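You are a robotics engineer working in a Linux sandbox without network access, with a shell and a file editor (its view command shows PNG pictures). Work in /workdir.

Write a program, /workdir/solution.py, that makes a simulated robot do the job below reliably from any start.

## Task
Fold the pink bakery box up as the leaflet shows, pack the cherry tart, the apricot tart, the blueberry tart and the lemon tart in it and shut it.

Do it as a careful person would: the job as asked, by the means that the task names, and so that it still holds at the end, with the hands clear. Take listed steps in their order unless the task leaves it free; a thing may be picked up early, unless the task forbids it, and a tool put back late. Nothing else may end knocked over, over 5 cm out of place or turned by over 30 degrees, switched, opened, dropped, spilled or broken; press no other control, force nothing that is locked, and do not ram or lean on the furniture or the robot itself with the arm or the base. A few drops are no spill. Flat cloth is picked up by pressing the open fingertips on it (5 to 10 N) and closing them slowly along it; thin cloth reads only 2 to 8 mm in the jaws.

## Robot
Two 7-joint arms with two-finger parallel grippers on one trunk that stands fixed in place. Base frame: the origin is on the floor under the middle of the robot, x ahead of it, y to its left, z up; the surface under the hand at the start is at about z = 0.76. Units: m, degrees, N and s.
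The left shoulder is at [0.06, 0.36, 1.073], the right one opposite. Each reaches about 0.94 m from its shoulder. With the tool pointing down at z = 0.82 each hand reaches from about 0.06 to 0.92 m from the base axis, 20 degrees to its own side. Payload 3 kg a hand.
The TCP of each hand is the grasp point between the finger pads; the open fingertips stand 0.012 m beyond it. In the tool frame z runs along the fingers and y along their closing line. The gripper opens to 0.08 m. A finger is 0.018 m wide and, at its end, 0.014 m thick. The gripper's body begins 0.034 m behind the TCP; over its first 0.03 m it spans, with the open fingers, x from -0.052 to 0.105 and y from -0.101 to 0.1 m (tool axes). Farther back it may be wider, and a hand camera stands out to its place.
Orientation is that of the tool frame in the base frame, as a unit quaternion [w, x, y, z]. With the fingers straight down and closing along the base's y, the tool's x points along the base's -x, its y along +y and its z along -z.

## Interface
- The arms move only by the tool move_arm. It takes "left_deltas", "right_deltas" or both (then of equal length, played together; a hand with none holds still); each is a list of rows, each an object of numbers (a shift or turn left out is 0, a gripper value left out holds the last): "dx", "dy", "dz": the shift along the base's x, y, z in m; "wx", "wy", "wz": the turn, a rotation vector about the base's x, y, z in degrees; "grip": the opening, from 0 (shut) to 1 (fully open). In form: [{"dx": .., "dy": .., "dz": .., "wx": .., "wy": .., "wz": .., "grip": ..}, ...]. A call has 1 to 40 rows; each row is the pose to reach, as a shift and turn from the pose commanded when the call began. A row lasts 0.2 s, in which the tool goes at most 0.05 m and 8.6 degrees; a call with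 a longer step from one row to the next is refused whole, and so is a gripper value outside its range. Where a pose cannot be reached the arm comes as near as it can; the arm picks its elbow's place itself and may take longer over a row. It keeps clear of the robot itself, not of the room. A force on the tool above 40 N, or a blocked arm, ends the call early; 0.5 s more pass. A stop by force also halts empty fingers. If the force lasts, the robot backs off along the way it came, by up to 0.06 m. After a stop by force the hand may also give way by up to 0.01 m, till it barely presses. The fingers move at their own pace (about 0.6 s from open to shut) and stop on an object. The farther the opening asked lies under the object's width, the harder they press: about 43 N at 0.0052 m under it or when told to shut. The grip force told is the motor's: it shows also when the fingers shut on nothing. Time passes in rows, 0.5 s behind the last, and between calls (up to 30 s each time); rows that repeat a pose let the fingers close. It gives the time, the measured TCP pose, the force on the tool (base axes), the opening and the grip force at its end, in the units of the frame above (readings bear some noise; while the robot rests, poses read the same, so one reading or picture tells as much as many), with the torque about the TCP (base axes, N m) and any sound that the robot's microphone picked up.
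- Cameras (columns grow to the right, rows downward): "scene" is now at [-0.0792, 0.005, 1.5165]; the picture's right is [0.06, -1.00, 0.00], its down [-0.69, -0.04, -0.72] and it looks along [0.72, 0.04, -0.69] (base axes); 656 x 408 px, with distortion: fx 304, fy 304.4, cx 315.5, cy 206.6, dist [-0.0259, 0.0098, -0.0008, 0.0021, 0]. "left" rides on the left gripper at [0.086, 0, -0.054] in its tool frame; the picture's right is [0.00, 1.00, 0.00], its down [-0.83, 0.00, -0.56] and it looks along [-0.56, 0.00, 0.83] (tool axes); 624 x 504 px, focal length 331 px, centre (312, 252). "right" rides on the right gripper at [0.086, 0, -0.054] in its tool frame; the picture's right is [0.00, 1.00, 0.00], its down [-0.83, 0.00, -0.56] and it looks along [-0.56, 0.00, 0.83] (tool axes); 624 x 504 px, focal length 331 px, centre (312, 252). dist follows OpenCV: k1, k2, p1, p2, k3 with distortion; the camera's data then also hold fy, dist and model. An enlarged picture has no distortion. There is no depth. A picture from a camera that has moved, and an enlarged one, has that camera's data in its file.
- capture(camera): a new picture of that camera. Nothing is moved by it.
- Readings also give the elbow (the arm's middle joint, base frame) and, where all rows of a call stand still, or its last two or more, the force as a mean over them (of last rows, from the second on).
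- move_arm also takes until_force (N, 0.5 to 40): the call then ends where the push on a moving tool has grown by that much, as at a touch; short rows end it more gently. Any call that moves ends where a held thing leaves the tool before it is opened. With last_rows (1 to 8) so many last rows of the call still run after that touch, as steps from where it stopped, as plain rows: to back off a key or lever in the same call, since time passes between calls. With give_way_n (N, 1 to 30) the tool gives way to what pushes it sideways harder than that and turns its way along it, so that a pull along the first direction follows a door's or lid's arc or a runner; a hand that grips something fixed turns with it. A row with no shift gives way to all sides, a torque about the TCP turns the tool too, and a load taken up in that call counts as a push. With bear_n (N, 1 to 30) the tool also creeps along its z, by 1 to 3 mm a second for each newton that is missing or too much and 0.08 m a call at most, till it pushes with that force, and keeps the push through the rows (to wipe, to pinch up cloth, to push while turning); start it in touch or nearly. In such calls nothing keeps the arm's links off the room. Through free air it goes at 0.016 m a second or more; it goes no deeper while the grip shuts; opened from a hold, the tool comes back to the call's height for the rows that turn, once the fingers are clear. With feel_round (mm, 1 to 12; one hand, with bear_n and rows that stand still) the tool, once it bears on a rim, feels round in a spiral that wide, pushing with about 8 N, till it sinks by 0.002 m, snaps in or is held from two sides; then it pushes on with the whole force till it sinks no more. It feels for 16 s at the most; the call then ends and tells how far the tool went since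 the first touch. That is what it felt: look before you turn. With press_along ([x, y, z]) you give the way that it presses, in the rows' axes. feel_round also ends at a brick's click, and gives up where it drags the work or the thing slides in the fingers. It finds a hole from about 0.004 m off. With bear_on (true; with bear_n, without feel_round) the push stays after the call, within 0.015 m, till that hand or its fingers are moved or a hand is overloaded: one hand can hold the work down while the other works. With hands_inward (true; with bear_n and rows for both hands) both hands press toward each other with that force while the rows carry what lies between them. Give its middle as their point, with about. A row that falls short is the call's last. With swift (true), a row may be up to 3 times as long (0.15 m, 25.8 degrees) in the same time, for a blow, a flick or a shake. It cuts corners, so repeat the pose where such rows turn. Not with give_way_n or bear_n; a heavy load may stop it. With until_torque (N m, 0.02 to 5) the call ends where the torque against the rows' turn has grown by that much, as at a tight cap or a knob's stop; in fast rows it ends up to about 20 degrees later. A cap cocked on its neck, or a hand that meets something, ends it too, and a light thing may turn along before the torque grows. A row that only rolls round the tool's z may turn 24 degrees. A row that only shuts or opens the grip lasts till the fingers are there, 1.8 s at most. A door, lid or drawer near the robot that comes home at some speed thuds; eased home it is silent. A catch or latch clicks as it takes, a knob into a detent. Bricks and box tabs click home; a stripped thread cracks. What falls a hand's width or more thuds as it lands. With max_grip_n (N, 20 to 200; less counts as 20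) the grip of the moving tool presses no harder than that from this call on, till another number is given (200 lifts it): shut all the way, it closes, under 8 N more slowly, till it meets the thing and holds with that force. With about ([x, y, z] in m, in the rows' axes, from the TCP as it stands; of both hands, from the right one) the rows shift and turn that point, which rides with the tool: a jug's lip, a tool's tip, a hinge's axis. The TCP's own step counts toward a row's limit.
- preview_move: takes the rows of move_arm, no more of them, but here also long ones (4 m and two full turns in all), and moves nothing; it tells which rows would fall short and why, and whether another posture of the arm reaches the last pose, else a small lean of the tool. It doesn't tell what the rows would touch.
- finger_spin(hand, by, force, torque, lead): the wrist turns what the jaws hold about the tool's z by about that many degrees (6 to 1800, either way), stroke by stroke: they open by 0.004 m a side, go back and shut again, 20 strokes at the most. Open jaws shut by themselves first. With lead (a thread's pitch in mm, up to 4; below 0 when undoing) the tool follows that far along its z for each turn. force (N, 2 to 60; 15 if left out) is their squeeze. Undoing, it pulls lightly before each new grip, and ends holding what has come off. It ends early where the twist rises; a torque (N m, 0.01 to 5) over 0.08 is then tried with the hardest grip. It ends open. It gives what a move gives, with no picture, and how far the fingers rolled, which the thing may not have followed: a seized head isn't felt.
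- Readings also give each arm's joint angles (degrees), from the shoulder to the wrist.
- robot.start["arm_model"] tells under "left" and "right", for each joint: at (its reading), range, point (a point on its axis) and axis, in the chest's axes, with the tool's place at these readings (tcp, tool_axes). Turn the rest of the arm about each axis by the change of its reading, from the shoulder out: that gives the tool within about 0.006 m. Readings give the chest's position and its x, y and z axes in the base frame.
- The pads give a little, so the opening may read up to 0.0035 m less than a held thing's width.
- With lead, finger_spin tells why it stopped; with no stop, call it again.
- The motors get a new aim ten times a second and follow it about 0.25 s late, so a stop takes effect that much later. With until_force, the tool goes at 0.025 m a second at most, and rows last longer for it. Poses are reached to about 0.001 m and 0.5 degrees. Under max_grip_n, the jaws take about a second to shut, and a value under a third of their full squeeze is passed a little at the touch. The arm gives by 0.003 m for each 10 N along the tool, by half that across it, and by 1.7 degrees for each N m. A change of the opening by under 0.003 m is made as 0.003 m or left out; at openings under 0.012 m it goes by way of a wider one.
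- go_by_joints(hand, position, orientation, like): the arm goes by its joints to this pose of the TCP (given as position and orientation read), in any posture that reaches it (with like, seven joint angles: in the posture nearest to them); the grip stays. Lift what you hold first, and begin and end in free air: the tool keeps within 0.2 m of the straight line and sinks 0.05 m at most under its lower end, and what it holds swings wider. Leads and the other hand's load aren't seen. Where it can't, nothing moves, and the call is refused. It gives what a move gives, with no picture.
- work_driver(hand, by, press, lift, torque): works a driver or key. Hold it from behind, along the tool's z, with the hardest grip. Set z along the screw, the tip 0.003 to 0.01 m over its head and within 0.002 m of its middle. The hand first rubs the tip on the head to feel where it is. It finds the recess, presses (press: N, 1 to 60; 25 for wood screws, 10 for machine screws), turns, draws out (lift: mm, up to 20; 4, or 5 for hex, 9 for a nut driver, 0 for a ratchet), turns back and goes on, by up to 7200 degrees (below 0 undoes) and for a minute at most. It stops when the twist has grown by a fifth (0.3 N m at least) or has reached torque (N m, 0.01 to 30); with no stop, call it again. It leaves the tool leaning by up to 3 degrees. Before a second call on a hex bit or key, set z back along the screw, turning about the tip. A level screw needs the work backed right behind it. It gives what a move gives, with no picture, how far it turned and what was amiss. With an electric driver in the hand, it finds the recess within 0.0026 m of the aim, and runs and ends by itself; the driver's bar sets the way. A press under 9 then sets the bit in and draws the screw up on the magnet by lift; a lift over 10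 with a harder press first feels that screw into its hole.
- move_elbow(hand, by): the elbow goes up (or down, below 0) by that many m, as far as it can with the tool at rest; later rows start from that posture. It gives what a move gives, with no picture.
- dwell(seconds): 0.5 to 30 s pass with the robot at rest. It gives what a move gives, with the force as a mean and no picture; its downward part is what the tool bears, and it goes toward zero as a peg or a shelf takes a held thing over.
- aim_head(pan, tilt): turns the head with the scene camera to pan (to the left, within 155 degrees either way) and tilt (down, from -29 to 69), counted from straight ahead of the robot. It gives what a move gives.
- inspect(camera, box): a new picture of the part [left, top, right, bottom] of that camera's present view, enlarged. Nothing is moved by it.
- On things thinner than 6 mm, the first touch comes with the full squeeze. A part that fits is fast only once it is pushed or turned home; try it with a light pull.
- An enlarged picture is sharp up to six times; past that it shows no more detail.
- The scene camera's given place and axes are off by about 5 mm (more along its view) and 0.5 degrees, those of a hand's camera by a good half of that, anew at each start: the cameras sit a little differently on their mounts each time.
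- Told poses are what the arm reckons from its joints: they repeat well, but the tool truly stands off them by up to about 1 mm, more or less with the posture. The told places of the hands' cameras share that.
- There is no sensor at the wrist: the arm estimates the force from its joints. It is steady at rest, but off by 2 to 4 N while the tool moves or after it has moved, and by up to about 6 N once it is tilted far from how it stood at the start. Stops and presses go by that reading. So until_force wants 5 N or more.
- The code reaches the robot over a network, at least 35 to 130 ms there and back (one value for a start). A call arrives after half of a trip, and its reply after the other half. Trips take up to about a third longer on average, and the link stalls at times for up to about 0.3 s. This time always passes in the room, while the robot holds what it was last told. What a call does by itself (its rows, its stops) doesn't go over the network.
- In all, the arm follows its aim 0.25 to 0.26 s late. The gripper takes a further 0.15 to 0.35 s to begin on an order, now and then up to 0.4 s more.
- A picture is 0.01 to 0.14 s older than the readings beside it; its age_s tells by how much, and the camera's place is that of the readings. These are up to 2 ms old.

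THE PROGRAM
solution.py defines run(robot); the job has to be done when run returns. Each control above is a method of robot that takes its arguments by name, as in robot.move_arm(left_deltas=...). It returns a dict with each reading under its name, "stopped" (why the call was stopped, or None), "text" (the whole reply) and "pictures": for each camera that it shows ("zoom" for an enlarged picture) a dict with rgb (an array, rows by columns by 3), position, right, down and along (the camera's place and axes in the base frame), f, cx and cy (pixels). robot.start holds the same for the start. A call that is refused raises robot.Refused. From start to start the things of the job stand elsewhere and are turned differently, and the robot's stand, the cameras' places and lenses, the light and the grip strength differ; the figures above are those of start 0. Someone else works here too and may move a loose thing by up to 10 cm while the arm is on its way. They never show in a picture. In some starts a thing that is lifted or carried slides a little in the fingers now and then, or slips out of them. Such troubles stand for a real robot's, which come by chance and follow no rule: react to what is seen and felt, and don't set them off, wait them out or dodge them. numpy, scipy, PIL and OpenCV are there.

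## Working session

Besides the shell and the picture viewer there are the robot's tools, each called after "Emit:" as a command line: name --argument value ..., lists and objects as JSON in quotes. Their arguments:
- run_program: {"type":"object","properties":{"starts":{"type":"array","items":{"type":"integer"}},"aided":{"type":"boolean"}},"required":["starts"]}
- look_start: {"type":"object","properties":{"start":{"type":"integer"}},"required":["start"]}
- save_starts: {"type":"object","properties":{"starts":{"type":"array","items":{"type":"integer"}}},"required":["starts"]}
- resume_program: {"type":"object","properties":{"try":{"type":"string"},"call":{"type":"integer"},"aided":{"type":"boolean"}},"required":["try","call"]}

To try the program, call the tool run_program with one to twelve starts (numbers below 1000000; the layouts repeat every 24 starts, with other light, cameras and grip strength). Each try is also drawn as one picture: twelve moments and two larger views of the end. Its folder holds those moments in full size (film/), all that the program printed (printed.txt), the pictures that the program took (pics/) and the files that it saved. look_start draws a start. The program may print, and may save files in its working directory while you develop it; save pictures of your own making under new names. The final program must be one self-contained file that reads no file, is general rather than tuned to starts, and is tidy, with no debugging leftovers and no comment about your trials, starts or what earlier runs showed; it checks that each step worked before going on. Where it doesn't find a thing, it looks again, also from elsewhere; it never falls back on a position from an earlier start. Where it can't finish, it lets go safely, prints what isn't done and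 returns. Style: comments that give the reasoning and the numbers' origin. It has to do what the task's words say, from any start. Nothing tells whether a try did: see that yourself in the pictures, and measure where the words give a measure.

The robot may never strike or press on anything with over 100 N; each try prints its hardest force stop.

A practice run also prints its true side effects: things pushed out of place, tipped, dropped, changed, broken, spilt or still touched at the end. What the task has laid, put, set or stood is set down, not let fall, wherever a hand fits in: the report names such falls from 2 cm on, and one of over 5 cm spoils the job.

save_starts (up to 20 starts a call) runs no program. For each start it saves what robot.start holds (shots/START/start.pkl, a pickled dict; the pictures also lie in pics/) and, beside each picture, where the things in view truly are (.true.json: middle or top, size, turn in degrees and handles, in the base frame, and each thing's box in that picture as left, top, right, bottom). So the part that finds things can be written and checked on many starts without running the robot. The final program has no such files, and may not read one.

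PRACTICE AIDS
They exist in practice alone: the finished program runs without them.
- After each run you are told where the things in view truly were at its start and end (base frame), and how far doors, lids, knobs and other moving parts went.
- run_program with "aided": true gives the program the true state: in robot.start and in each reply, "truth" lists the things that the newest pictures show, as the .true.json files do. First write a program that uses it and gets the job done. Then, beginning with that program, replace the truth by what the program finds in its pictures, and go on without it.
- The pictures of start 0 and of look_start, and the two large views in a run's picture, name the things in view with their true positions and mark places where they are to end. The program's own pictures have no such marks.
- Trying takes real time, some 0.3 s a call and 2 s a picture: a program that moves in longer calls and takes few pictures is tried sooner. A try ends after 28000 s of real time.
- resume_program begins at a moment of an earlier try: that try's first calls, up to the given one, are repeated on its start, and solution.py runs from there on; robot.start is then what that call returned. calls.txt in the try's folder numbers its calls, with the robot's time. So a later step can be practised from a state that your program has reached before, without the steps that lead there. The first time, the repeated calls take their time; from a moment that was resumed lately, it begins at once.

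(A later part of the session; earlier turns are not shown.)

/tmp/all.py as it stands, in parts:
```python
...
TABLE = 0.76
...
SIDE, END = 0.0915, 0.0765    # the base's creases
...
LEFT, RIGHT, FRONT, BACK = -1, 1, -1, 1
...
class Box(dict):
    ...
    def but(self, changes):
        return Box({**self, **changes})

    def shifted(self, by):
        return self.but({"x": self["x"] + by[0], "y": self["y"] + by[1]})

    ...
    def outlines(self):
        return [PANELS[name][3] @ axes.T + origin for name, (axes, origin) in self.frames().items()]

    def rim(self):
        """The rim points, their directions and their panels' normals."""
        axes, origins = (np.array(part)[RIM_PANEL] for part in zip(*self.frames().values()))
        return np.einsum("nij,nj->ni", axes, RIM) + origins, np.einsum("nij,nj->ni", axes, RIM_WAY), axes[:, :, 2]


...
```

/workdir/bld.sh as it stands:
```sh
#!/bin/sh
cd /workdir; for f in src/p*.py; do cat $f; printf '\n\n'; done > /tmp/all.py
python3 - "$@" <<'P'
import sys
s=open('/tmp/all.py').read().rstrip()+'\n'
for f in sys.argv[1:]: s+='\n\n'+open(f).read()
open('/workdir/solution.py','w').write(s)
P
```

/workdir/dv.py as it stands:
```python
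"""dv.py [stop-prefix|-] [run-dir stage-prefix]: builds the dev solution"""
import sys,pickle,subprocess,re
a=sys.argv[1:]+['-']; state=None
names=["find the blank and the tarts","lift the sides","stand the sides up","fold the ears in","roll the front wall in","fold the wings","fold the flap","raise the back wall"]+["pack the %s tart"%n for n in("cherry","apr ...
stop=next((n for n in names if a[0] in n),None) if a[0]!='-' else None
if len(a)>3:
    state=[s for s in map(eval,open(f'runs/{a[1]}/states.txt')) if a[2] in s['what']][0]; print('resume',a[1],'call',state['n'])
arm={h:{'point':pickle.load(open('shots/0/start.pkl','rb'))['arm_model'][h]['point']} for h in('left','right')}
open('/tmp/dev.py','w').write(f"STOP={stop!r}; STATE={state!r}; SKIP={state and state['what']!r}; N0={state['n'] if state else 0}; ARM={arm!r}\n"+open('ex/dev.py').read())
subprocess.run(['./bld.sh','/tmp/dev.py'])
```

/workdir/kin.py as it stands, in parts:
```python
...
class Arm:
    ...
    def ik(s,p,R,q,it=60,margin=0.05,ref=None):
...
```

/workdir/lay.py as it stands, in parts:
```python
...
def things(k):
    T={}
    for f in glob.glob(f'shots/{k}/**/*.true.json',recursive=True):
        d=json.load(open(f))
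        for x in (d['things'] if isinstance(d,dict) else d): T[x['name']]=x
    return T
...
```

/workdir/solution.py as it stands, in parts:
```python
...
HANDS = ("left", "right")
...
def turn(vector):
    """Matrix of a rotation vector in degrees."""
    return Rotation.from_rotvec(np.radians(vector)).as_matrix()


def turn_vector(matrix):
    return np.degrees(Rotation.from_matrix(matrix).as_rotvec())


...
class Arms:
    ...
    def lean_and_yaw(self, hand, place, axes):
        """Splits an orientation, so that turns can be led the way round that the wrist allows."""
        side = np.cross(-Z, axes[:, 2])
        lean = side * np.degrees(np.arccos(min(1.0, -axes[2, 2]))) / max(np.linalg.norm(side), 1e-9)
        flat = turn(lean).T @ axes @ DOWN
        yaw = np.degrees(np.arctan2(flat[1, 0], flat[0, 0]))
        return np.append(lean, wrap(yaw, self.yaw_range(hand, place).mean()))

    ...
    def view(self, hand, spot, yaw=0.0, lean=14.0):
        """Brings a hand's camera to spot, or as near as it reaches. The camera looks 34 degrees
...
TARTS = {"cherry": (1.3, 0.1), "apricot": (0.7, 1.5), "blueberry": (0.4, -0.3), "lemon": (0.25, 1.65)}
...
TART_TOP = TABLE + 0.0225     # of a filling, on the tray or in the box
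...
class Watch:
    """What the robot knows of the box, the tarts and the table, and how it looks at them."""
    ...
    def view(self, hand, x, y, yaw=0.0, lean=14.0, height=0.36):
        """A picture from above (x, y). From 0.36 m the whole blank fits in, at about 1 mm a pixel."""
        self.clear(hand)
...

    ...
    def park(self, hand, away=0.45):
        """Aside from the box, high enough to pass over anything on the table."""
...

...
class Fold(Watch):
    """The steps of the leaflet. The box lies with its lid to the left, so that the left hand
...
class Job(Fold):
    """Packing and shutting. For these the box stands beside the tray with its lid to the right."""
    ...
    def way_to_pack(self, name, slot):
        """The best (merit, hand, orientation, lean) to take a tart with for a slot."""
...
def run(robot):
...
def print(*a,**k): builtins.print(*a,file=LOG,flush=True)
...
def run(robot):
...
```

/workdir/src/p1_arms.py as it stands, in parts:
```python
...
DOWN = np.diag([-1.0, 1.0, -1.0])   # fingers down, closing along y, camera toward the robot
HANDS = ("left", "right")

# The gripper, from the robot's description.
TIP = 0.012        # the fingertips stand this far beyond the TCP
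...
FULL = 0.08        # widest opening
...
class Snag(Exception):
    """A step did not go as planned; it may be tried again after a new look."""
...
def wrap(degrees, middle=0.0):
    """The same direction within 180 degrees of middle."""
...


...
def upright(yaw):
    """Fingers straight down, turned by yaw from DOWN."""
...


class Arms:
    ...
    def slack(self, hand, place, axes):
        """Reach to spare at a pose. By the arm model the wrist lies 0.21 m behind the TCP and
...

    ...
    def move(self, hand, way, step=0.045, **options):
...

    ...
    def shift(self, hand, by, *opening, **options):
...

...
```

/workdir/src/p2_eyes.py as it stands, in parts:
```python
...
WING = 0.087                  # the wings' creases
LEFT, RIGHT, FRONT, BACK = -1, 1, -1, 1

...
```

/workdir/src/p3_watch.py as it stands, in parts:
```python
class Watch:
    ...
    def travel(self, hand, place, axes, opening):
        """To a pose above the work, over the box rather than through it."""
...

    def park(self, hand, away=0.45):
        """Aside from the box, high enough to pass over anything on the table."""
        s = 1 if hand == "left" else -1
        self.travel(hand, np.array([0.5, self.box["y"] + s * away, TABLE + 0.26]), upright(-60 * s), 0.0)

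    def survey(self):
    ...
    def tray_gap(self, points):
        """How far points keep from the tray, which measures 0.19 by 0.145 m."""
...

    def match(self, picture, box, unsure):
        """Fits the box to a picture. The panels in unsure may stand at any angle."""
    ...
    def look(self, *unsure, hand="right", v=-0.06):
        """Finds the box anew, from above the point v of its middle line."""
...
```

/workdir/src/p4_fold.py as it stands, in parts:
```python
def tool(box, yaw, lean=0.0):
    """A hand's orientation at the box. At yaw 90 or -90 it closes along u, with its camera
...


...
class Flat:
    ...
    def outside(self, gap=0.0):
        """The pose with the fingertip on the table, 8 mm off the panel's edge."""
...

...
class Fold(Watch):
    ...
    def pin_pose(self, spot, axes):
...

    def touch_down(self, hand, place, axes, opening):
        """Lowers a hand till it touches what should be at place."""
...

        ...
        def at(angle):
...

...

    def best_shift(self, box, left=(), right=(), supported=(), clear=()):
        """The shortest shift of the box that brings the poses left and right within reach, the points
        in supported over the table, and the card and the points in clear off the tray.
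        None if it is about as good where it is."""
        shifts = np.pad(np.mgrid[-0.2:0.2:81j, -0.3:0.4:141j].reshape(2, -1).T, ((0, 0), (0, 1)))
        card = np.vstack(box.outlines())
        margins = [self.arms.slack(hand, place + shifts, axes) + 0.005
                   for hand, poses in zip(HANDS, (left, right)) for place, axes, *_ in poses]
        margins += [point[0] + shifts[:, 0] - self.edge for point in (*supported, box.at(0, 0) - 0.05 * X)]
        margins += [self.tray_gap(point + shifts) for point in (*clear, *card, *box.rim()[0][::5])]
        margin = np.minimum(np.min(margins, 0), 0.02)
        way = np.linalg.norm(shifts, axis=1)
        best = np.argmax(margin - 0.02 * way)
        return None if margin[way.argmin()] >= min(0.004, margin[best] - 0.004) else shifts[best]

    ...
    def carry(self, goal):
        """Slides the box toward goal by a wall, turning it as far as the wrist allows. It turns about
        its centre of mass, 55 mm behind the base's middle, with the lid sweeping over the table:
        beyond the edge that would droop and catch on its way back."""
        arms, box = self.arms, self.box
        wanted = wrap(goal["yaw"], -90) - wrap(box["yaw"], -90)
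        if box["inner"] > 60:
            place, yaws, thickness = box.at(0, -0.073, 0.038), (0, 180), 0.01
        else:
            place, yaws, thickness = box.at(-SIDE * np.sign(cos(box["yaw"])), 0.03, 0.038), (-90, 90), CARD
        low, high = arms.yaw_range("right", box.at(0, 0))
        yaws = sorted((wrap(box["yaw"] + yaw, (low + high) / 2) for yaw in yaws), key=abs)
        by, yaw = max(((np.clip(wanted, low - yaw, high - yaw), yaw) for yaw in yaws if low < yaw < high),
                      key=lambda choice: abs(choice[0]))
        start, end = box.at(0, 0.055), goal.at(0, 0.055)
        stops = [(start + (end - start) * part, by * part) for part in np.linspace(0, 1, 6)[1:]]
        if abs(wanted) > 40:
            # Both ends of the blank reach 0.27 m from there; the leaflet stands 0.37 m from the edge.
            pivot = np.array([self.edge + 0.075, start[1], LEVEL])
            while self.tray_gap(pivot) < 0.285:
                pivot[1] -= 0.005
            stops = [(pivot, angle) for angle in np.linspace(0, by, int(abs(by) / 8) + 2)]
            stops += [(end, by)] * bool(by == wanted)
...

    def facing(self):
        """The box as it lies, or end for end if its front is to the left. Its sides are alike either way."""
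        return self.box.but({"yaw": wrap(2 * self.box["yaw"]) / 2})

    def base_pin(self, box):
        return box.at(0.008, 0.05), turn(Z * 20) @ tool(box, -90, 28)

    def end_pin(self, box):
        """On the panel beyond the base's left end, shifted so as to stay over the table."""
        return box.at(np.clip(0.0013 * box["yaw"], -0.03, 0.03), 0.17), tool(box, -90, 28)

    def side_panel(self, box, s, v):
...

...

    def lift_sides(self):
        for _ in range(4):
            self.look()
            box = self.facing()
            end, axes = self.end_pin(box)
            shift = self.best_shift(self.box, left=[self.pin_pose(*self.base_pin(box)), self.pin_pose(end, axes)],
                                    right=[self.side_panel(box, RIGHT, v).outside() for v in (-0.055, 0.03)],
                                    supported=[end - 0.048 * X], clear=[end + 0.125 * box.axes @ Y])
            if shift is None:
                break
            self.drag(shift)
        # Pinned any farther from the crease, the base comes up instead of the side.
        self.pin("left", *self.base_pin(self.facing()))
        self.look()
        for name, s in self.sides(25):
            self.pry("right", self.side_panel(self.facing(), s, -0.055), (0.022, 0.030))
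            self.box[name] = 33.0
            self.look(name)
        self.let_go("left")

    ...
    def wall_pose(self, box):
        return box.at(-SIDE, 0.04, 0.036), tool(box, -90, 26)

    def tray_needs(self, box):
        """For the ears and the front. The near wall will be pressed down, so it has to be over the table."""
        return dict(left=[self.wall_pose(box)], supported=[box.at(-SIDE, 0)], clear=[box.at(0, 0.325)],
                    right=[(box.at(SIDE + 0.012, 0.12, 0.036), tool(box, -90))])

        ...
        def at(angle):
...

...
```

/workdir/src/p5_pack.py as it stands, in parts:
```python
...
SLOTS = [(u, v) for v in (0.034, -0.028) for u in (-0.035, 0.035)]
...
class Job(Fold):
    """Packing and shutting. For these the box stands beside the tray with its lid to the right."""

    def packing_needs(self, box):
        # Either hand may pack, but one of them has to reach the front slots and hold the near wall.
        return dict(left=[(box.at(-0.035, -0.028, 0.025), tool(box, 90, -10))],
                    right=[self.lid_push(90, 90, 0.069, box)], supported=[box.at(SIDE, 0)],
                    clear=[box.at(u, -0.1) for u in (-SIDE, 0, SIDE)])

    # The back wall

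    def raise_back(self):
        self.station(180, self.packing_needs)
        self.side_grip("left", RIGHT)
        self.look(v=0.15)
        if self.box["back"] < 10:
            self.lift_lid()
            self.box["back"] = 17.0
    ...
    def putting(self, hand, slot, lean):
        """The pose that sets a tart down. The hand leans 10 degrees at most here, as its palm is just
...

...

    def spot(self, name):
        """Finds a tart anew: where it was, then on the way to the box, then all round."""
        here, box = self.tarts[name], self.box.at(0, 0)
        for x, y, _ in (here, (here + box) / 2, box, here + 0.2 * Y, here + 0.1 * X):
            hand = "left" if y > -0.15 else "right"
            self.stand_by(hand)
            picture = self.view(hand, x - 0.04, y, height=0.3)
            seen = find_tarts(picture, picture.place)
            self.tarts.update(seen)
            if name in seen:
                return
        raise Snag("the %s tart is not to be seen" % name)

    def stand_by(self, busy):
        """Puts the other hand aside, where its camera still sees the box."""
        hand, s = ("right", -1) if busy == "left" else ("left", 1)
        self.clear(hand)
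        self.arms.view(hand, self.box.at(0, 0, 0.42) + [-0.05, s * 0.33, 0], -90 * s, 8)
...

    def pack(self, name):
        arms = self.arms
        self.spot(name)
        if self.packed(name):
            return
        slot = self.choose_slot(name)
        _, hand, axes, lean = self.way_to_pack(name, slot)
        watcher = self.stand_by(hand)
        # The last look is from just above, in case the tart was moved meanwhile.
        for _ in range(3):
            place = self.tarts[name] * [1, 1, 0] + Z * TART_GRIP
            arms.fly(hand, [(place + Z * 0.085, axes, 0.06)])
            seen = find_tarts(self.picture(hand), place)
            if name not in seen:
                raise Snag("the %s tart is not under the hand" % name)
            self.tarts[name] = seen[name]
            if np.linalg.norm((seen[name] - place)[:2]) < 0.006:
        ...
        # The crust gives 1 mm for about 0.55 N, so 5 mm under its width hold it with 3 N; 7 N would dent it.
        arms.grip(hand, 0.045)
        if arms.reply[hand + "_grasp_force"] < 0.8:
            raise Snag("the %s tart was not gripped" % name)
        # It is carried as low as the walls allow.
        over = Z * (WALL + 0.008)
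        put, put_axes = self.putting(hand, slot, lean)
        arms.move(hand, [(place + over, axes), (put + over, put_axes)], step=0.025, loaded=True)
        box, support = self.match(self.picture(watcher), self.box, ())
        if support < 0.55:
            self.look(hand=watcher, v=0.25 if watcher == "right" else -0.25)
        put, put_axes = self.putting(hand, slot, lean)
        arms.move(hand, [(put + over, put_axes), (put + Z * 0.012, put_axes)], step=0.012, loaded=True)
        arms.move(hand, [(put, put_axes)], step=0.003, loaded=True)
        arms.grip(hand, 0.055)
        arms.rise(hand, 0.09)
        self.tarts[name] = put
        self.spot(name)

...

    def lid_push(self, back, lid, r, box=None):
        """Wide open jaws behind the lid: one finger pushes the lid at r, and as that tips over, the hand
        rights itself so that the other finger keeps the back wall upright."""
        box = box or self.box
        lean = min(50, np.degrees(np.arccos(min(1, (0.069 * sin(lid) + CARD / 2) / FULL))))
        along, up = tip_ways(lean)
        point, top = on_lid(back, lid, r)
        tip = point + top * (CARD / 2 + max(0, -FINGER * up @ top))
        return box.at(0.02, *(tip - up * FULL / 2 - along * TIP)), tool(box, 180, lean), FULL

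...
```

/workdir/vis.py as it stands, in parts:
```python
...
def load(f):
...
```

```bash
cd /workdir; cat > mock.py <<'E'
"""dry run of the motions on all layouts: python errors, row limits, reach"""
import sys,pickle,subprocess,time
subprocess.run(['./bld.sh']); 
import kin,lay
exec(open('solution.py').read())
np.set_printoptions(precision=3,suppress=True)
class Fake:
    class Refused(Exception): pass
    def __init__(s,k):
        s.start=pickle.load(open(f'shots/{k}/start.pkl','rb')); s.r={a:b for a,b in s.start.items() if a not in('pictures','arm_model')}; s.t=0; s.bad={}; s.thick=.003
        s.arm={h:kin.Arm(s.start,h) for h in HANDS}; s.q={h:np.radians(s.start[h+'_joint angles']) for h in HANDS}
    def move_arm(s,**k):
        s.r=dict(s.r,stopped=None,text='')
        for h in HANDS:
            rows=k.get(h+'_deltas')
            if not rows: continue
            assert len(rows)<=40
            w,x,y,z=s.r[h+'_orientation']; R0=Rotation.from_quat([x,y,z,w]).as_matrix(); p0=np.array(s.r[h+'_position']); p,R=p0,R0
            fr=sys._getframe(1); st=[]
            while fr: st.append(fr.f_code.co_name); fr=fr.f_back
            if 'feel' in st: rows=rows[:int(.008/.0015)+1]; s.r['stopped']='as much as was asked'
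            for i,r in enumerate(rows):
                pn=p0+[r['dx'],r['dy'],r['dz']]; Rn=turn([r['wx'],r['wy'],r['wz']])@R0
                assert np.linalg.norm(pn-p)<.05 and np.linalg.norm(turn_vector(Rn@R.T))<8.6,(st,pn-p,turn_vector(Rn@R.T)); p,R=pn,Rn
                if 'grip' in r: s.r[h+'_opening']=max(.0105 if s.job.box['inner']>60 and 'carry' in st else .003,r['grip']*.08)
                if i%4==3 or i==len(rows)-1:
                    s.q[h],e=s.arm[h].ik(p,R,s.q[h],it=25,margin=0.01)
                    if e>.002:
                        key=h[0]+' '+'<'.join(x for x in st if x not in('play','move','attempt','run','<lambda>','<module>','fly')); s.bad[key]=max(s.bad.get(key,(0,)),(round(e,3),p.round(3).tolist(),np.degrees(s.q[h]).round().tolist()))
            if 'pry' in st and 'bear_n' in k and len(rows)>5: p=p+np.array(k['press_along'])*.006
            x,y,z,w=Rotation.from_matrix(R).as_quat(); s.r[h+'_position']=p; s.r[h+'_orientation']=[w,x,y,z]; s.r[h+'_grasp_force']=3; s.t+=len(rows)*.2+.6
        return s.r
Watch.picture=lambda s,h:type('P',(),{'place':np.zeros(3)})
Watch.match=lambda s,p,b,u:(b,1)
def survey(s): s.box.update(x=B['centre'][0],y=B['centre'][1],yaw=B['yaw']); s.edge=EDGE; s.tarts=dict(TT); P=np.array([*TT.values()]); s.tray=P.mean(0),np.linalg.svd(P-P.mean(0))[2][:2].T; s.view('right',.6,-.3); s.park('left')
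Watch.survey=survey
def find_tarts(p,m): return dict(F.job.tarts)
_c=Fold.carry
def carry(s,g): _c(s,g); print('   carry',np.array([s.box['x']-s.edge,s.box['y'],s.box['yaw']]),end='')
Fold.carry=carry
_d=Fold.drag
def drag(s,g): _d(s,g); print('   drag',np.array([s.box['x']-s.edge,s.box['y'],s.box['yaw']]),end='')
Fold.drag=drag
_i=Job.__init__
def init(s,r): _i(s,r); r.job=s
Job.__init__=init
_w=Job.choose_slot
def cs(s,n): r=_w(s,n); w=s.way_to_pack(n,r); print('\n     ',n,r,round(w[0],3),w[1],w[3],round(s.arms.lean_and_yaw(w[1],s.tarts[n],w[2])[3]),end=''); return r
Job.choose_slot=cs
for k in map(int,sys.argv[1:]):
    T=lay.things(k); B=T['pink bakery box']; TT={n:np.array([*T[n+' tart']['centre'][:2],TART_TOP]) for n in TARTS}
    EDGE=.6 if k in(3,7,9,10,17,20) else .552
    print('\n##',k,B['centre'],B['yaw'],'edge',EDGE,'tray',np.mean([*TT.values()],0)[:2]); F=Fake(k); t0=time.time(); run(F); print('\n  t',round(F.t),'cpu',round(time.time()-t0))
    for a,b in F.bad.items(): print('  !!',a,b)
E
python3 mock.py 0 19 2>&1 | tail -60
```

```text
      blueberry (-0.035, -0.028) 0.014 left 10 -90
      lemon (-0.035, 0.034) -0.014 right 20 50
  t 784 cpu 2
  !! r pack (np.float64(0.004), [0.662, 0.267, 0.81], [48.0, 83.0, -8.0, 27.0, 11.0, 50.0, -7.0])
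  !! r enter<pack (np.float64(0.009), [0.662, 0.267, 0.786], [46.0, 87.0, -0.0, 23.0, 2.0, 49.0, -5.0])
  !! r grip<pack (np.float64(0.009), [0.662, 0.267, 0.786], [46.0, 83.0, 1.0, 30.0, 1.0, 46.0, -5.0])

## 19 [0.768, -0.326, 0.761] 153.0 edge 0.552 tray [ 0.746 -0.008]
   drag [  0.031  -0.326 153.   ]   carry [  0.023  -0.409 -70.279]   carry [ 0.083 -0.409  0.   ]   carry [ 0.078 -0.439  0.   ]   carry [   0.093   -0.204 -180.   ]
      cherry (-0.035, 0.034) 0.013 right 0 60
      apricot (0.035, 0.034) 0.013 right 0 60
      blueberry (-0.035, -0.028) 0.012 right 5 90
      lemon (0.035, -0.028) 0.014 left 5 -80
  t 823 cpu 3
  !! l pinch<fold_front (np.float64(0.01), [0.544, -0.369, 0.797], [50.0, 88.0, 17.0, 21.0, -0.0, 50.0, -42.0])
  !! l shift<bear<fold_front (np.float64(0.011), [0.544, -0.369, 0.795], [50.0, 89.0, 17.0, 21.0, -0.0, 50.0, -42.0])
  !! l grip<let_go<fold_front (np.float64(0.011), [0.544, -0.369, 0.795], [49.0, 83.0, 17.0, 32.0, 0.0, 45.0, -42.0])
  !! l rise<clear<let_go<fold_front (np.float64(0.003), [0.544, -0.369, 0.843], [49.0, 82.0, 17.0, 27.0, -0.0, 51.0, -41.0])
  !! l travel<touch_down<pin<fold_wings (np.float64(0.087), [0.63, -0.175, 0.838], [38.0, 92.0, -2.0, 7.0, 28.0, 70.0, -60.0])
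  !! l enter<touch_down<pin<fold_wings (np.float64(0.106), [0.63, -0.175, 0.786], [37.0, 92.0, 9.0, 7.0, 15.0, 72.0, -59.0])
  !! l shift<feel<touch_down<pin<fold_wings (np.float64(0.113), [0.63, -0.175, 0.777], [37.0, 92.0, 9.0, 7.0, 15.0, 72.0, -59.0])
  !! l shift<bear<pin<fold_wings (np.float64(0.115), [0.63, -0.175, 0.775], [39.0, 92.0, -14.0, 7.0, 38.0, 72.0, -60.0])
  !! l grip<let_go<fold_wings (np.float64(0.115), [0.63, -0.175, 0.775], [37.0, 92.0, 9.0, 7.0, 15.0, 72.0, -59.0])
  !! l rise<clear<let_go<fold_wings (np.float64(0.09), [0.63, -0.175, 0.873], [41.0, 92.0, -82.0, 7.0, 108.0, 77.0, -60.0])
  !! l view<view<look<fold_flap (np.float64(0.081), [0.633, -0.147, 0.916], [40.0, 87.0, -79.0, 7.0, 99.0, 89.0, -35.0])
  !! l travel<pry<fold_flap (np.float64(0.118), [0.59, -0.084, 0.822], [44.0, 93.0, -89.0, 7.0, 89.0, 96.0, 37.0])
  !! l touch_edge<pry<fold_flap (np.float64(0.114), [0.59, -0.084, 0.78], [44.0, 97.0, -89.0, 7.0, 89.0, 92.0, 37.0])
  !! l shift<feel<touch_edge<pry<fold_flap (np.float64(0.108), [0.59, -0.09, 0.771], [44.0, 97.0, -75.0, 7.0, 76.0, 90.0, 38.0])
  !! l shift<touch_edge<pry<fold_flap (np.float64(0.106), [0.59, -0.093, 0.771], [45.0, 97.0, -88.0, 7.0, 89.0, 91.0, 38.0])
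  !! l shift<pry<fold_flap (np.float64(0.113), [0.59, -0.087, 0.79], [44.0, 96.0, -90.0, 7.0, 90.0, 93.0, 38.0])
  !! l pry<fold_flap (np.float64(0.112), [0.59, -0.094, 0.857], [45.0, 90.0, -90.0, 7.0, 90.0, 99.0, 38.0])
  !! l travel<crease<fold_flap (np.float64(0.086), [0.61, -0.105, 0.841], [44.0, 91.0, -90.0, 7.0, 89.0, 95.0, 38.0])
  !! l enter<crease<fold_flap (np.float64(0.085), [0.61, -0.105, 0.821], [44.0, 93.0, -90.0, 7.0, 90.0, 94.0, 38.0])
  !! l crease<fold_flap (np.float64(0.074), [0.61, -0.122, 0.848], [45.0, 91.0, -90.0, 7.0, 90.0, 95.0, 39.0])
  !! l rise<clear<view<look<fold_flap (np.float64(0.074), [0.61, -0.122, 0.873], [45.0, 89.0, -90.0, 7.0, 90.0, 97.0, 39.0])
  !! l travel<park<fold_flap (np.float64(0.296), [0.5, 0.111, 1.02], [34.0, 71.0, -93.0, 7.0, 90.0, 132.0, -34.0])
  !! l travel<pinch<side_grip<raise_back (np.float64(0.248), [0.527, -0.027, 0.941], [39.0, 81.0, -81.0, 7.0, 92.0, 110.0, -42.0])
  !! l enter<pinch<side_grip<raise_back (np.float64(0.259), [0.554, -0.166, 0.803], [42.0, 81.0, -12.0, 7.0, 30.0, 89.0, -52.0])
  !! l pinch<side_grip<raise_back (np.float64(0.259), [0.554, -0.166, 0.803], [42.0, 81.0, -12.0, 7.0, 30.0, 89.0, -52.0])
  !! l shift<bear<side_grip<raise_back (np.float64(0.261), [0.554, -0.166, 0.801], [41.0, 81.0, 11.0, 7.0, 8.0, 89.0, -51.0])
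  !! l grip<let_go<raise_back (np.float64(0.261), [0.554, -0.166, 0.801], [42.0, 81.0, -12.0, 7.0, 30.0, 89.0, -52.0])
  !! l rise<clear<let_go<raise_back (np.float64(0.22), [0.554, -0.166, 0.849], [40.0, 81.0, 11.0, 7.0, 9.0, 88.0, -51.0])
  !! l view<view<spot<pack (np.float64(0.126), [0.586, -0.129, 0.994], [33.0, 80.0, 100.0, 7.0, -79.0, 99.0, -26.0])
  !! l view<stand_by<pack (np.float64(0.119), [0.595, 0.049, 1.116], [28.0, 65.0, 87.0, 7.0, -91.0, 128.0, -57.0])
  !! l view<stand_by<spot<pack (np.float64(0.119), [0.595, 0.049, 1.116], [28.0, 65.0, 87.0, 7.0, -90.0, 128.0, -57.0])
  !! l pack (np.float64(0.049), [0.641, -0.137, 0.844], [36.0, 92.0, 93.0, 7.0, -90.0, 89.0, -46.0])
  !! l enter<pack (np.float64(0.012), [0.782, 0.036, 0.79], [19.0, 97.0, 93.0, 7.0, -89.0, 82.0, -55.0])
  !! l grip<pack (np.float64(0.041), [0.61, -0.176, 0.784], [39.0, 97.0, 93.0, 7.0, -90.0, 83.0, -45.0])
  !! l rise<pack (np.float64(0.047), [0.61, -0.176, 0.874], [39.0, 90.0, 93.0, 7.0, -90.0, 91.0, -44.0])
  !! l rise<clear<stand_by<spot<pack (np.float64(0.045), [0.61, -0.176, 0.919], [39.0, 86.0, 94.0, 7.0, -89.0, 95.0, -44.0])
  !! l travel<park<shut (np.float64(0.359), [0.5, 0.246, 1.02], [18.0, 70.0, 87.0, 7.0, -90.0, 137.0, -38.0])
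  !! l travel<touch_down<shut (np.float64(0.275), [0.558, 0.097, 1.007], [17.0, 76.0, 108.0, 7.0, -87.0, 120.0, -44.0])
  !! l enter<touch_down<shut (np.float64(0.135), [0.645, -0.127, 0.836], [28.0, 98.0, 132.0, 7.0, -88.0, 70.0, -72.0])
  !! l shift<feel<touch_down<shut (np.float64(0.138), [0.645, -0.127, 0.827], [28.0, 98.0, 131.0, 7.0, -87.0, 69.0, -72.0])
  !! l shift<bear<shut (np.float64(0.139), [0.645, -0.127, 0.825], [28.0, 98.0, 131.0, 7.0, -87.0, 69.0, -72.0])
  !! l rise<shut (np.float64(0.134), [0.645, -0.127, 0.837], [28.0, 98.0, 131.0, 7.0, -87.0, 70.0, -72.0])
  !! l shift<shut (np.float64(0.151), [0.645, -0.097, 0.837], [25.0, 98.0, 132.0, 7.0, -87.0, 74.0, -73.0])
  !! l shut (np.float64(0.11), [0.645, -0.111, 0.869], [30.0, 93.0, 116.0, 7.0, -95.0, 83.0, -57.0])
  !! l rise<clear<travel<park<shut (np.float64(0.117), [0.645, -0.1, 0.873], [29.0, 93.0, 111.0, 7.0, -90.0, 84.0, -58.0])
  !! l travel<park<withdraw (np.float64(0.35), [0.5, 0.246, 1.02], [10.0, 70.0, 96.0, 7.0, -92.0, 137.0, -42.0])
```

```bash
cd /workdir; cat > sub.py <<'E'
def sub(f,*pairs):
    f='/workdir/'+f; s=open(f).read()
    for a,b in zip(pairs[::2],pairs[1::2]):
        assert s.count(a)==1,(f,a,s.count(a))
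        s=s.replace(a,b)
    open(f,'w').write(s)
def between(f,a,b,new):
    f='/workdir/'+f; s=open(f).read(); i=s.index(a); j=s.index(b,i+1) if b else len(s); open(f,'w').write(s[:i]+new+s[j:])
E
python3 - <<'E'
from sub import *
between('src/p4_fold.py','    def best_shift','    def carry','''    def margins(self, box, shifts, left=(), right=(), supported=(), clear=()):
        """For each shift of the box, the least margin by which the poses left and right are in reach,
        the points in supported over the table, and the card and the points in clear off the tray."""
        margins = [self.arms.slack(hand, place + shifts, axes) + 0.004
                   for hand, poses in zip(HANDS, (left, right)) for place, axes, *_ in poses]
        margins += [point[0] + shifts[:, 0] - self.edge for point in (*supported, box.at(0, 0) - 0.05 * X)]
        margins += [self.tray_gap(point + shifts) for point in (*clear, *np.vstack(box.outlines()), *box.rim()[0][::6])]
        return np.minimum(np.min(margins, 0), 0.02)

    def better_place(self, needs, yaws):
        """Where the box should go, at one of these yaws (the first for choice), for the needs of the
        next step. None if it will do where it is."""
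        shifts = np.pad(np.mgrid[-0.2:0.2:81j, -0.3:0.45:151j].reshape(2, -1).T, ((0, 0), (0, 1)))
        options = []
        for yaw in yaws:
            box = self.box.but({"yaw": yaw})
            margins = self.margins(box, shifts, **needs(box))
            merits = margins - 0.02 * np.linalg.norm(shifts, axis=1) - 0.0008 * abs(yaw - yaws[0])
            options.append((merits.max(), margins[merits.argmax()], box.shifted(shifts[merits.argmax()])))
        _, margin, box = max(options, key=lambda option: option[0])
        here = self.margins(self.box, np.zeros((1, 3)), **needs(self.box))[0]
        return None if abs(wrap(self.box["yaw"] - box["yaw"])) < 7 and here > min(0.003, margin - 0.004) else box

    def drag(self, goal):
        """Moves the flat blank under a fingertip, which it follows by about 92 %, without turning."""
        self.touch_down("right", *self.pin_pose(self.box.at(0, 0.02), upright(0)), 0.0)
        self.arms.shift("right", -Z * 0.004)
        self.arms.shift("right", (goal.at(0, 0) - self.box.at(0, 0)) / 0.92, step=0.01)
        self.box = goal

    def station(self, yaw, needs):
        """Brings the box to about that yaw, at a place that suits the next step."""
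        for _ in range(5):
            goal = self.better_place(needs, [yaw, yaw + 5, yaw + 10])
            if goal is None:
                return
            self.carry(goal)
            self.look(v=0.05)
        raise Snag("the box did not come to its place")

''')
between('src/p4_fold.py','    def facing','    def base_pin','''    def facing(self, box=None):
        """The box as it lies, or end for end if its front is to the left. Its sides are alike either way."""
        box = box or self.box
        return box.but({"yaw": wrap(2 * box["yaw"]) / 2})

''')
between('src/p4_fold.py','    def lift_sides','        # Pinned any','''    def side_needs(self, box):
        box = self.facing(box)
        end, axes = self.end_pin(box)
        return dict(left=[self.pin_pose(*self.base_pin(box)), self.pin_pose(end, axes)],
                    right=[self.side_panel(box, RIGHT, v).outside() for v in (-0.055, 0.03)],
                    supported=[end - 0.048 * X], clear=[end + 0.125 * box.axes @ Y])

    def lift_sides(self):
        for _ in range(4):
            self.look()
            goal = self.better_place(self.side_needs, [self.box["yaw"]])
            if goal is None:
                break
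            self.drag(goal)
''')
sub('src/p4_fold.py','box.at(-SIDE, 0.04, 0.036), tool(box, -90, 26)','box.at(-SIDE, 0.044, 0.036), tool(box, -90, 30)',
'supported=[box.at(-SIDE, 0)], clear=[box.at(0, 0.325)],','supported=[box.at(-SIDE, 0.044), box.at(-0.04, 0.285)],',
''' with the lid sweeping over the table:
        beyond the edge that would droop and catch on its way back."""''',''' and the lid sweeps over the table."""''')
between('src/p5_pack.py','    def packing_needs','    # The back wall','''    def packing_needs(self, box):
        # Where the tray is so near that the right hand reaches two tarts, it fills the back slots.
        near = sum(self.arms.slack("right", place, upright(0)) > 0.01 for place in self.tarts.values())
        return dict(left=[(box.at(*SLOTS[2 if near > 1 else 0], 0.025), tool(box, 90, -5))],
                    right=[(box.at(0, -END, 0.038), tool(box, 0))], supported=[box.at(SIDE, -0.038)],
                    clear=[box.at(u, -0.1) for u in (-SIDE, 0, SIDE)])

''')
between('src/p5_pack.py','    def spot','    def pack(','''    def spot(self, name):
        """Finds a tart anew: where it was, then on the way to the box, then all round."""
        here, middle = self.tarts[name], self.box.at(0, 0)
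        for place in (here, (here + middle) / 2, middle, here + 0.2 * Y, here + 0.1 * X):
            hand = "left" if place[1] > -0.15 else "right"
            self.park(OTHER[hand])
            picture = self.view(hand, place[0] - 0.04, place[1], height=0.32)
            if np.linalg.norm(place - middle) < 0.1:
                box, support = self.match(picture, self.box, ())
                self.box = box if support > 0.55 else self.box
            seen = find_tarts(picture, picture.place)
            self.tarts.update(seen)
            if name in seen:
                return
        raise Snag("the %s tart is not to be seen" % name)

''')
sub('src/p5_pack.py','        watcher = self.stand_by(hand)\n','        self.park(OTHER[hand])\n',
'''        box, support = self.match(self.picture(watcher), self.box, ())
        if support < 0.55:
            self.look(hand=watcher, v=0.25 if watcher == "right" else -0.25)
        put, put_axes = self.putting(hand, slot, lean)
        arms.move(hand, [(put + over, put_axes), (put + Z * 0.012, put_axes)], step=0.012, loaded=True)
''','''        box, support = self.match(self.picture(hand), self.box, ())
        if support < 0.3 or np.linalg.norm(box.at(0, 0) - self.box.at(0, 0)) > 0.008:
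            # The box is not where it was: the tart waits while the other hand looks.
            arms.move(hand, [(place + over, axes)], step=0.025, loaded=True)
            self.look(hand=OTHER[hand], v=0.15 if hand == "left" else -0.15)
            self.park(OTHER[hand])
            put, put_axes = self.putting(hand, slot, lean)
            arms.move(hand, [(put + over, put_axes)], step=0.025, loaded=True)
        arms.move(hand, [(put + Z * 0.012, put_axes)], step=0.012, loaded=True)
''',
'def lid_push(self, back, lid, r, box=None):','def lid_push(self, back, lid, r):','        box = box or self.box\n','',
'return box.at(0.02, *(tip - up * FULL / 2 - along * TIP)), tool(box, 180, lean), FULL','return self.box.at(0.02, *(tip - up * FULL / 2 - along * TIP)), tool(self.box, 180, lean), FULL')
sub('src/p1_arms.py','HANDS = ("left", "right")\n','HANDS = ("left", "right")\nOTHER = {"left": "right", "right": "left"}\n')
sub('src/p3_watch.py','''        self.travel(hand, np.array([0.5, self.box["y"] + s * away, TABLE + 0.26]), upright(-60 * s), 0.0)
''','''        place = np.array([0.5, self.box["y"] + s * away, TABLE + 0.26])
        if np.linalg.norm(place - self.arms.aim[hand][0]) > 0.02:
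            self.travel(hand, place, upright(-60 * s), 0.0)
''')
sub('mock.py',"s.bad[key]=max(s.bad.get(key,(0,)),(round(e,3),p.round(3).tolist(),np.degrees(s.q[h]).round().tolist()))","s.bad[key]=max(s.bad.get(key,(0,)),(round(float(e),3),p.round(3).tolist(),np.degrees(s.q[h]).round().tolist())); s.q[h][1:6]=np.radians([50,0,70,0,60])",
"print('\\n     ',n,r,","print('\\n     ' if n=='cherry' else '',n[:2],r,")
E
python3 mock.py 0 1 3 7 8 9 10 11 19 20 21 22 2>&1 | tail -90
```

```text
## 0 [0.686, -0.222, 0.761] 2.0 edge 0.552 tray [0.694 0.313]
   drag [ 0.104 -0.237  2.   ]   carry [ 0.074 -0.257  0.   ]   carry [   0.114   -0.062 -180.   ]
      ch (-0.035, 0.034) 0.014 left 5 -50 ap (0.035, -0.028) 0.015 left 0 -50 bl (-0.035, -0.028) 0.015 left 0 -90 le (0.035, 0.034) 0.015 left 0 -90
  t 765 cpu 3

## 1 [0.744, -0.37, 0.761] 25.0 edge 0.552 tray [0.673 0.189]
   drag [ 0.112 -0.315 25.   ]   carry [ 0.112 -0.315  0.   ]   carry [   0.112   -0.065 -180.   ]
      ch (-0.035, 0.034) 0.014 left 5 -90 ap (0.035, -0.028) 0.015 left 0 -90 bl (0.035, 0.034) 0.015 left 0 -90 le (-0.035, -0.028) 0.015 left 0 -90
  t 771 cpu 3

## 3 [0.725, -0.224, 0.761] 4.0 edge 0.6 tray [0.773 0.351]
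   drag [ 0.07  -0.284  4.   ]   carry [ 0.115 -0.304  0.   ]   carry [ 0.07  -0.404  0.   ]   carry [   0.11     0.001 -180.   ]
      ch (-0.035, 0.034) 0.014 left 5 -90 ap (0.035, -0.028) 0.015 left 0 -90 bl (0.035, 0.034) 0.015 left 0 -90 le (-0.035, -0.028) 0.015 left 0 -90
  t 786 cpu 4

## 7 [0.735, -0.255, 0.761] -163.0 edge 0.6 tray [0.791 0.283]
   drag [   0.08    -0.315 -163.   ]   carry [ 0.115 -0.305 -0.   ]   carry [ 0.07  -0.405 -0.   ]   carry [  0.11   0.   180.  ]
      ch (-0.035, 0.034) 0.014 left 5 -70 ap (0.035, -0.028) 0.015 left 0 -70 bl (-0.035, -0.028) 0.015 left 0 -90 le (0.035, 0.034) 0.015 left 0 -90
  t 789 cpu 4

## 8 [0.704, -0.306, 0.761] -177.0 edge 0.552 tray [0.699 0.092]
   drag [   0.107   -0.291 -177.   ]   carry [ 0.112 -0.326  0.   ]   carry [ 0.092 -0.376  0.   ]   carry [   0.112   -0.126 -180.   ]
      ch (0.035, 0.034) 0.015 left 0 -90 ap (-0.035, -0.028) 0.014 left 5 -90 bl (0.035, -0.028) 0.015 left 0 -90 le (-0.035, 0.034) 0.013 right 0 90
  t 788 cpu 4

## 9 [0.726, -0.352, 0.761] 4.0 edge 0.6 tray [0.813 0.15 ]
   drag [ 0.071 -0.287  4.   ]   carry [ 0.116 -0.307  0.   ]   carry [ 0.071 -0.407  0.   ]   carry [   0.096   -0.047 -180.   ]
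      ch (-0.035, 0.034) 0.012 left 10 -70 ap (0.035, -0.028) 0.015 left 0 -70 bl (-0.035, -0.028) 0.013 left 15 -50 le (0.035, 0.034) 0.013 left 15 -50
  t 778 cpu 4

## 10 [0.747, -0.36, 0.761] -3.0 edge 0.6 tray [0.742 0.142]
   drag [ 0.067 -0.275 -3.   ]   carry [ 0.112 -0.29   0.   ]   carry [ 0.072 -0.41   0.   ]   carry [   0.097   -0.05  -180.   ]
      ch (0.035, 0.034) 0.015 left 0 -90 ap (-0.035, 0.034) 0.012 right 5 90 bl (-0.035, -0.028) 0.015 left 0 -90 le (0.035, -0.028) 0.015 left 0 -90
  t 784 cpu 4

## 11 [0.696, -0.325, 0.761] 22.0 edge 0.552 tray [0.745 0.176]
   drag [ 0.109 -0.31  22.   ]   carry [ 0.114 -0.31   0.   ]   carry [ 0.094 -0.315  0.   ]   carry [   0.114   -0.06  -180.   ]
      ch (-0.035, 0.034) 0.014 left 5 -90 ap (0.035, -0.028) 0.015 left 0 -90 bl (-0.035, -0.028) 0.015 left 0 -90 le (0.035, 0.034) 0.015 left 0 -90
  t 781 cpu 4

## 19 [0.768, -0.326, 0.761] 153.0 edge 0.552 tray [ 0.746 -0.008]
   drag [  0.031  -0.326 153.   ]   carry [  0.023  -0.409 -70.279]   carry [ 0.088 -0.409  0.   ]   carry [ 0.078 -0.439  0.   ]   carry [   0.088   -0.199 -180.   ]
      ch (-0.035, 0.034) 0.013 right 0 60 ap (-0.035, -0.028) 0.013 right 0 60 bl (0.035, 0.034) 0.013 left 15 -30 le (0.035, -0.028) 0.014 left 5 -80
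  t 814 cpu 4
  !! l shift<bear<fold_front (0.002, [0.549, -0.365, 0.795], [48.0, 87.0, 20.0, 27.0, 0.0, 44.0, -45.0])
  !! l grip<let_go<fold_front (0.002, [0.549, -0.365, 0.795], [50.0, 86.0, 14.0, 27.0, 8.0, 45.0, -47.0])

## 20 [0.748, -0.23, 0.761] 16.0 edge 0.6 tray [0.761 0.222]
   drag [ 0.078 -0.29  16.   ]   carry [ 0.113 -0.295  0.   ]   carry [ 0.073 -0.41   0.   ]   carry [   0.108   -0.    -180.   ]
      ch (-0.035, 0.034) 0.014 left 5 -90 ap (0.035, -0.028) 0.015 left 0 -90 bl (0.035, 0.034) 0.015 left 0 -90 le (-0.035, -0.028) 0.015 left 0 -90
  t 782 cpu 4

## 21 [0.694, -0.276, 0.761] -13.0 edge 0.552 tray [0.675 0.205]
   drag [  0.102  -0.261 -13.   ]   carry [ 0.112 -0.261 -0.   ]   carry [ 0.082 -0.281  0.   ]   carry [   0.112   -0.066 -180.   ]
      ch (-0.035, 0.034) 0.014 left 5 -90 ap (0.035, -0.028) 0.015 left 0 -90 bl (0.035, 0.034) 0.015 left 0 -90 le (-0.035, -0.028) 0.015 left 0 -90
  t 776 cpu 4

## 22 [0.715, -0.387, 0.761] 19.0 edge 0.552 tray [0.734 0.099]
   drag [ 0.103 -0.317 19.   ]   carry [ 0.113 -0.347  0.   ]   carry [ 0.083 -0.347  0.   ]   carry [   0.098   -0.107 -180.   ]
      ch (-0.035, 0.034) 0.013 left 10 -40 ap (0.035, -0.028) 0.014 left 0 -40 bl (0.035, 0.034) 0.015 left 0 -90 le (-0.035, -0.028) 0.015 left 0 -90
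  t 779 cpu 4
```

```bash
cd /workdir; python3 - <<'E'
from sub import *
sub('src/p4_fold.py',
"        margins += [point[0] + shifts[:, 0] - self.edge for point in (*supported, box.at(0, 0) - 0.05 * X)]\n",
"        supported = [*supported, box.at(0, 0) - 0.045 * X, box.at(0, BALANCE) - 0.05 * X]\n        margins += [point[0] + shifts[:, 0] - self.edge for point in supported]\n",
"            options.append((merits","            merits -= 0.15 * np.maximum(0, -0.35 - box[\"y\"] - shifts[:, 1])   # things stand at the table's right end\n            options.append((merits",
"0.03), 0.17), tool(box, -90, 28)","0.03), 0.17), tool(box, -90, 18)",
", clear=[end + 0.125 * box.axes @ Y])",")",
"box.at(0, 0.055), goal.at(0, 0.055)","box.at(0, BALANCE), goal.at(0, BALANCE)",
"its centre of mass, 55 mm behind the base's middle, and","its centre of mass, and")
sub('src/p2_eyes.py',"LEFT, RIGHT, FRONT","BALANCE = 0.055               # v of the blank's centre of mass\nLEFT, RIGHT, FRONT")
E
python3 mock.py 0 3 19 20 22 2>&1 | tail -90; python3 dv.py -
```

```text
## 0 [0.686, -0.222, 0.761] 2.0 edge 0.552 tray [0.694 0.313]
   drag [ 0.104 -0.237  2.   ]   carry [ 0.074 -0.257  0.   ]   carry [   0.114   -0.062 -180.   ]
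      ch (-0.035, 0.034) 0.014 left 5 -50 ap (0.035, -0.028) 0.015 left 0 -50 bl (-0.035, -0.028) 0.015 left 0 -90 le (0.035, 0.034) 0.015 left 0 -90
  t 765 cpu 4

## 3 [0.725, -0.224, 0.761] 4.0 edge 0.6 tray [0.773 0.351]
   drag [ 0.07  -0.284  4.   ]   carry [ 0.115 -0.304  0.   ]   carry [ 0.065 -0.359  0.   ]   carry [   0.11     0.001 -180.   ]
      ch (-0.035, 0.034) 0.014 left 5 -90 ap (0.035, -0.028) 0.015 left 0 -90 bl (0.035, 0.034) 0.015 left 0 -90 le (-0.035, -0.028) 0.015 left 0 -90
  t 785 cpu 4

## 19 [0.768, -0.326, 0.761] 153.0 edge 0.552 tray [ 0.746 -0.008]
   drag [  0.076  -0.286 153.   ]   carry [  0.025  -0.412 -66.575]   carry [ 0.1   -0.382 10.   ]   carry [ 0.08  -0.437  0.   ]   carry [   0.09    -0.197 -180.   ]
      ch (-0.035, 0.034) 0.013 right 0 60 ap (-0.035, -0.028) 0.013 right 0 60 bl (0.035, 0.034) 0.013 left 15 -30 le (0.035, -0.028) 0.014 left 5 -80
  t 814 cpu 5

## 20 [0.748, -0.23, 0.761] 16.0 edge 0.6 tray [0.761 0.222]
   drag [ 0.078 -0.29  16.   ]   carry [ 0.113 -0.295  0.   ]   carry [ 0.063 -0.345  0.   ]   carry [   0.108    0.    -180.   ]
      ch (-0.035, 0.034) 0.014 left 5 -90 ap (0.035, -0.028) 0.015 left 0 -90 bl (0.035, 0.034) 0.015 left 0 -90 le (-0.035, -0.028) 0.015 left 0 -90
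  t 781 cpu 4

## 22 [0.715, -0.387, 0.761] 19.0 edge 0.552 tray [0.734 0.099]
   drag [ 0.103 -0.317 19.   ]   carry [ 0.113 -0.347  0.   ]   carry [ 0.083 -0.347  0.   ]   carry [   0.098   -0.107 -180.   ]
      ch (-0.035, 0.034) 0.013 left 10 -40 ap (0.035, -0.028) 0.014 left 0 -40 bl (0.035, 0.034) 0.015 left 0 -90 le (-0.035, -0.028) 0.015 left 0 -90
  t 779 cpu 4
```

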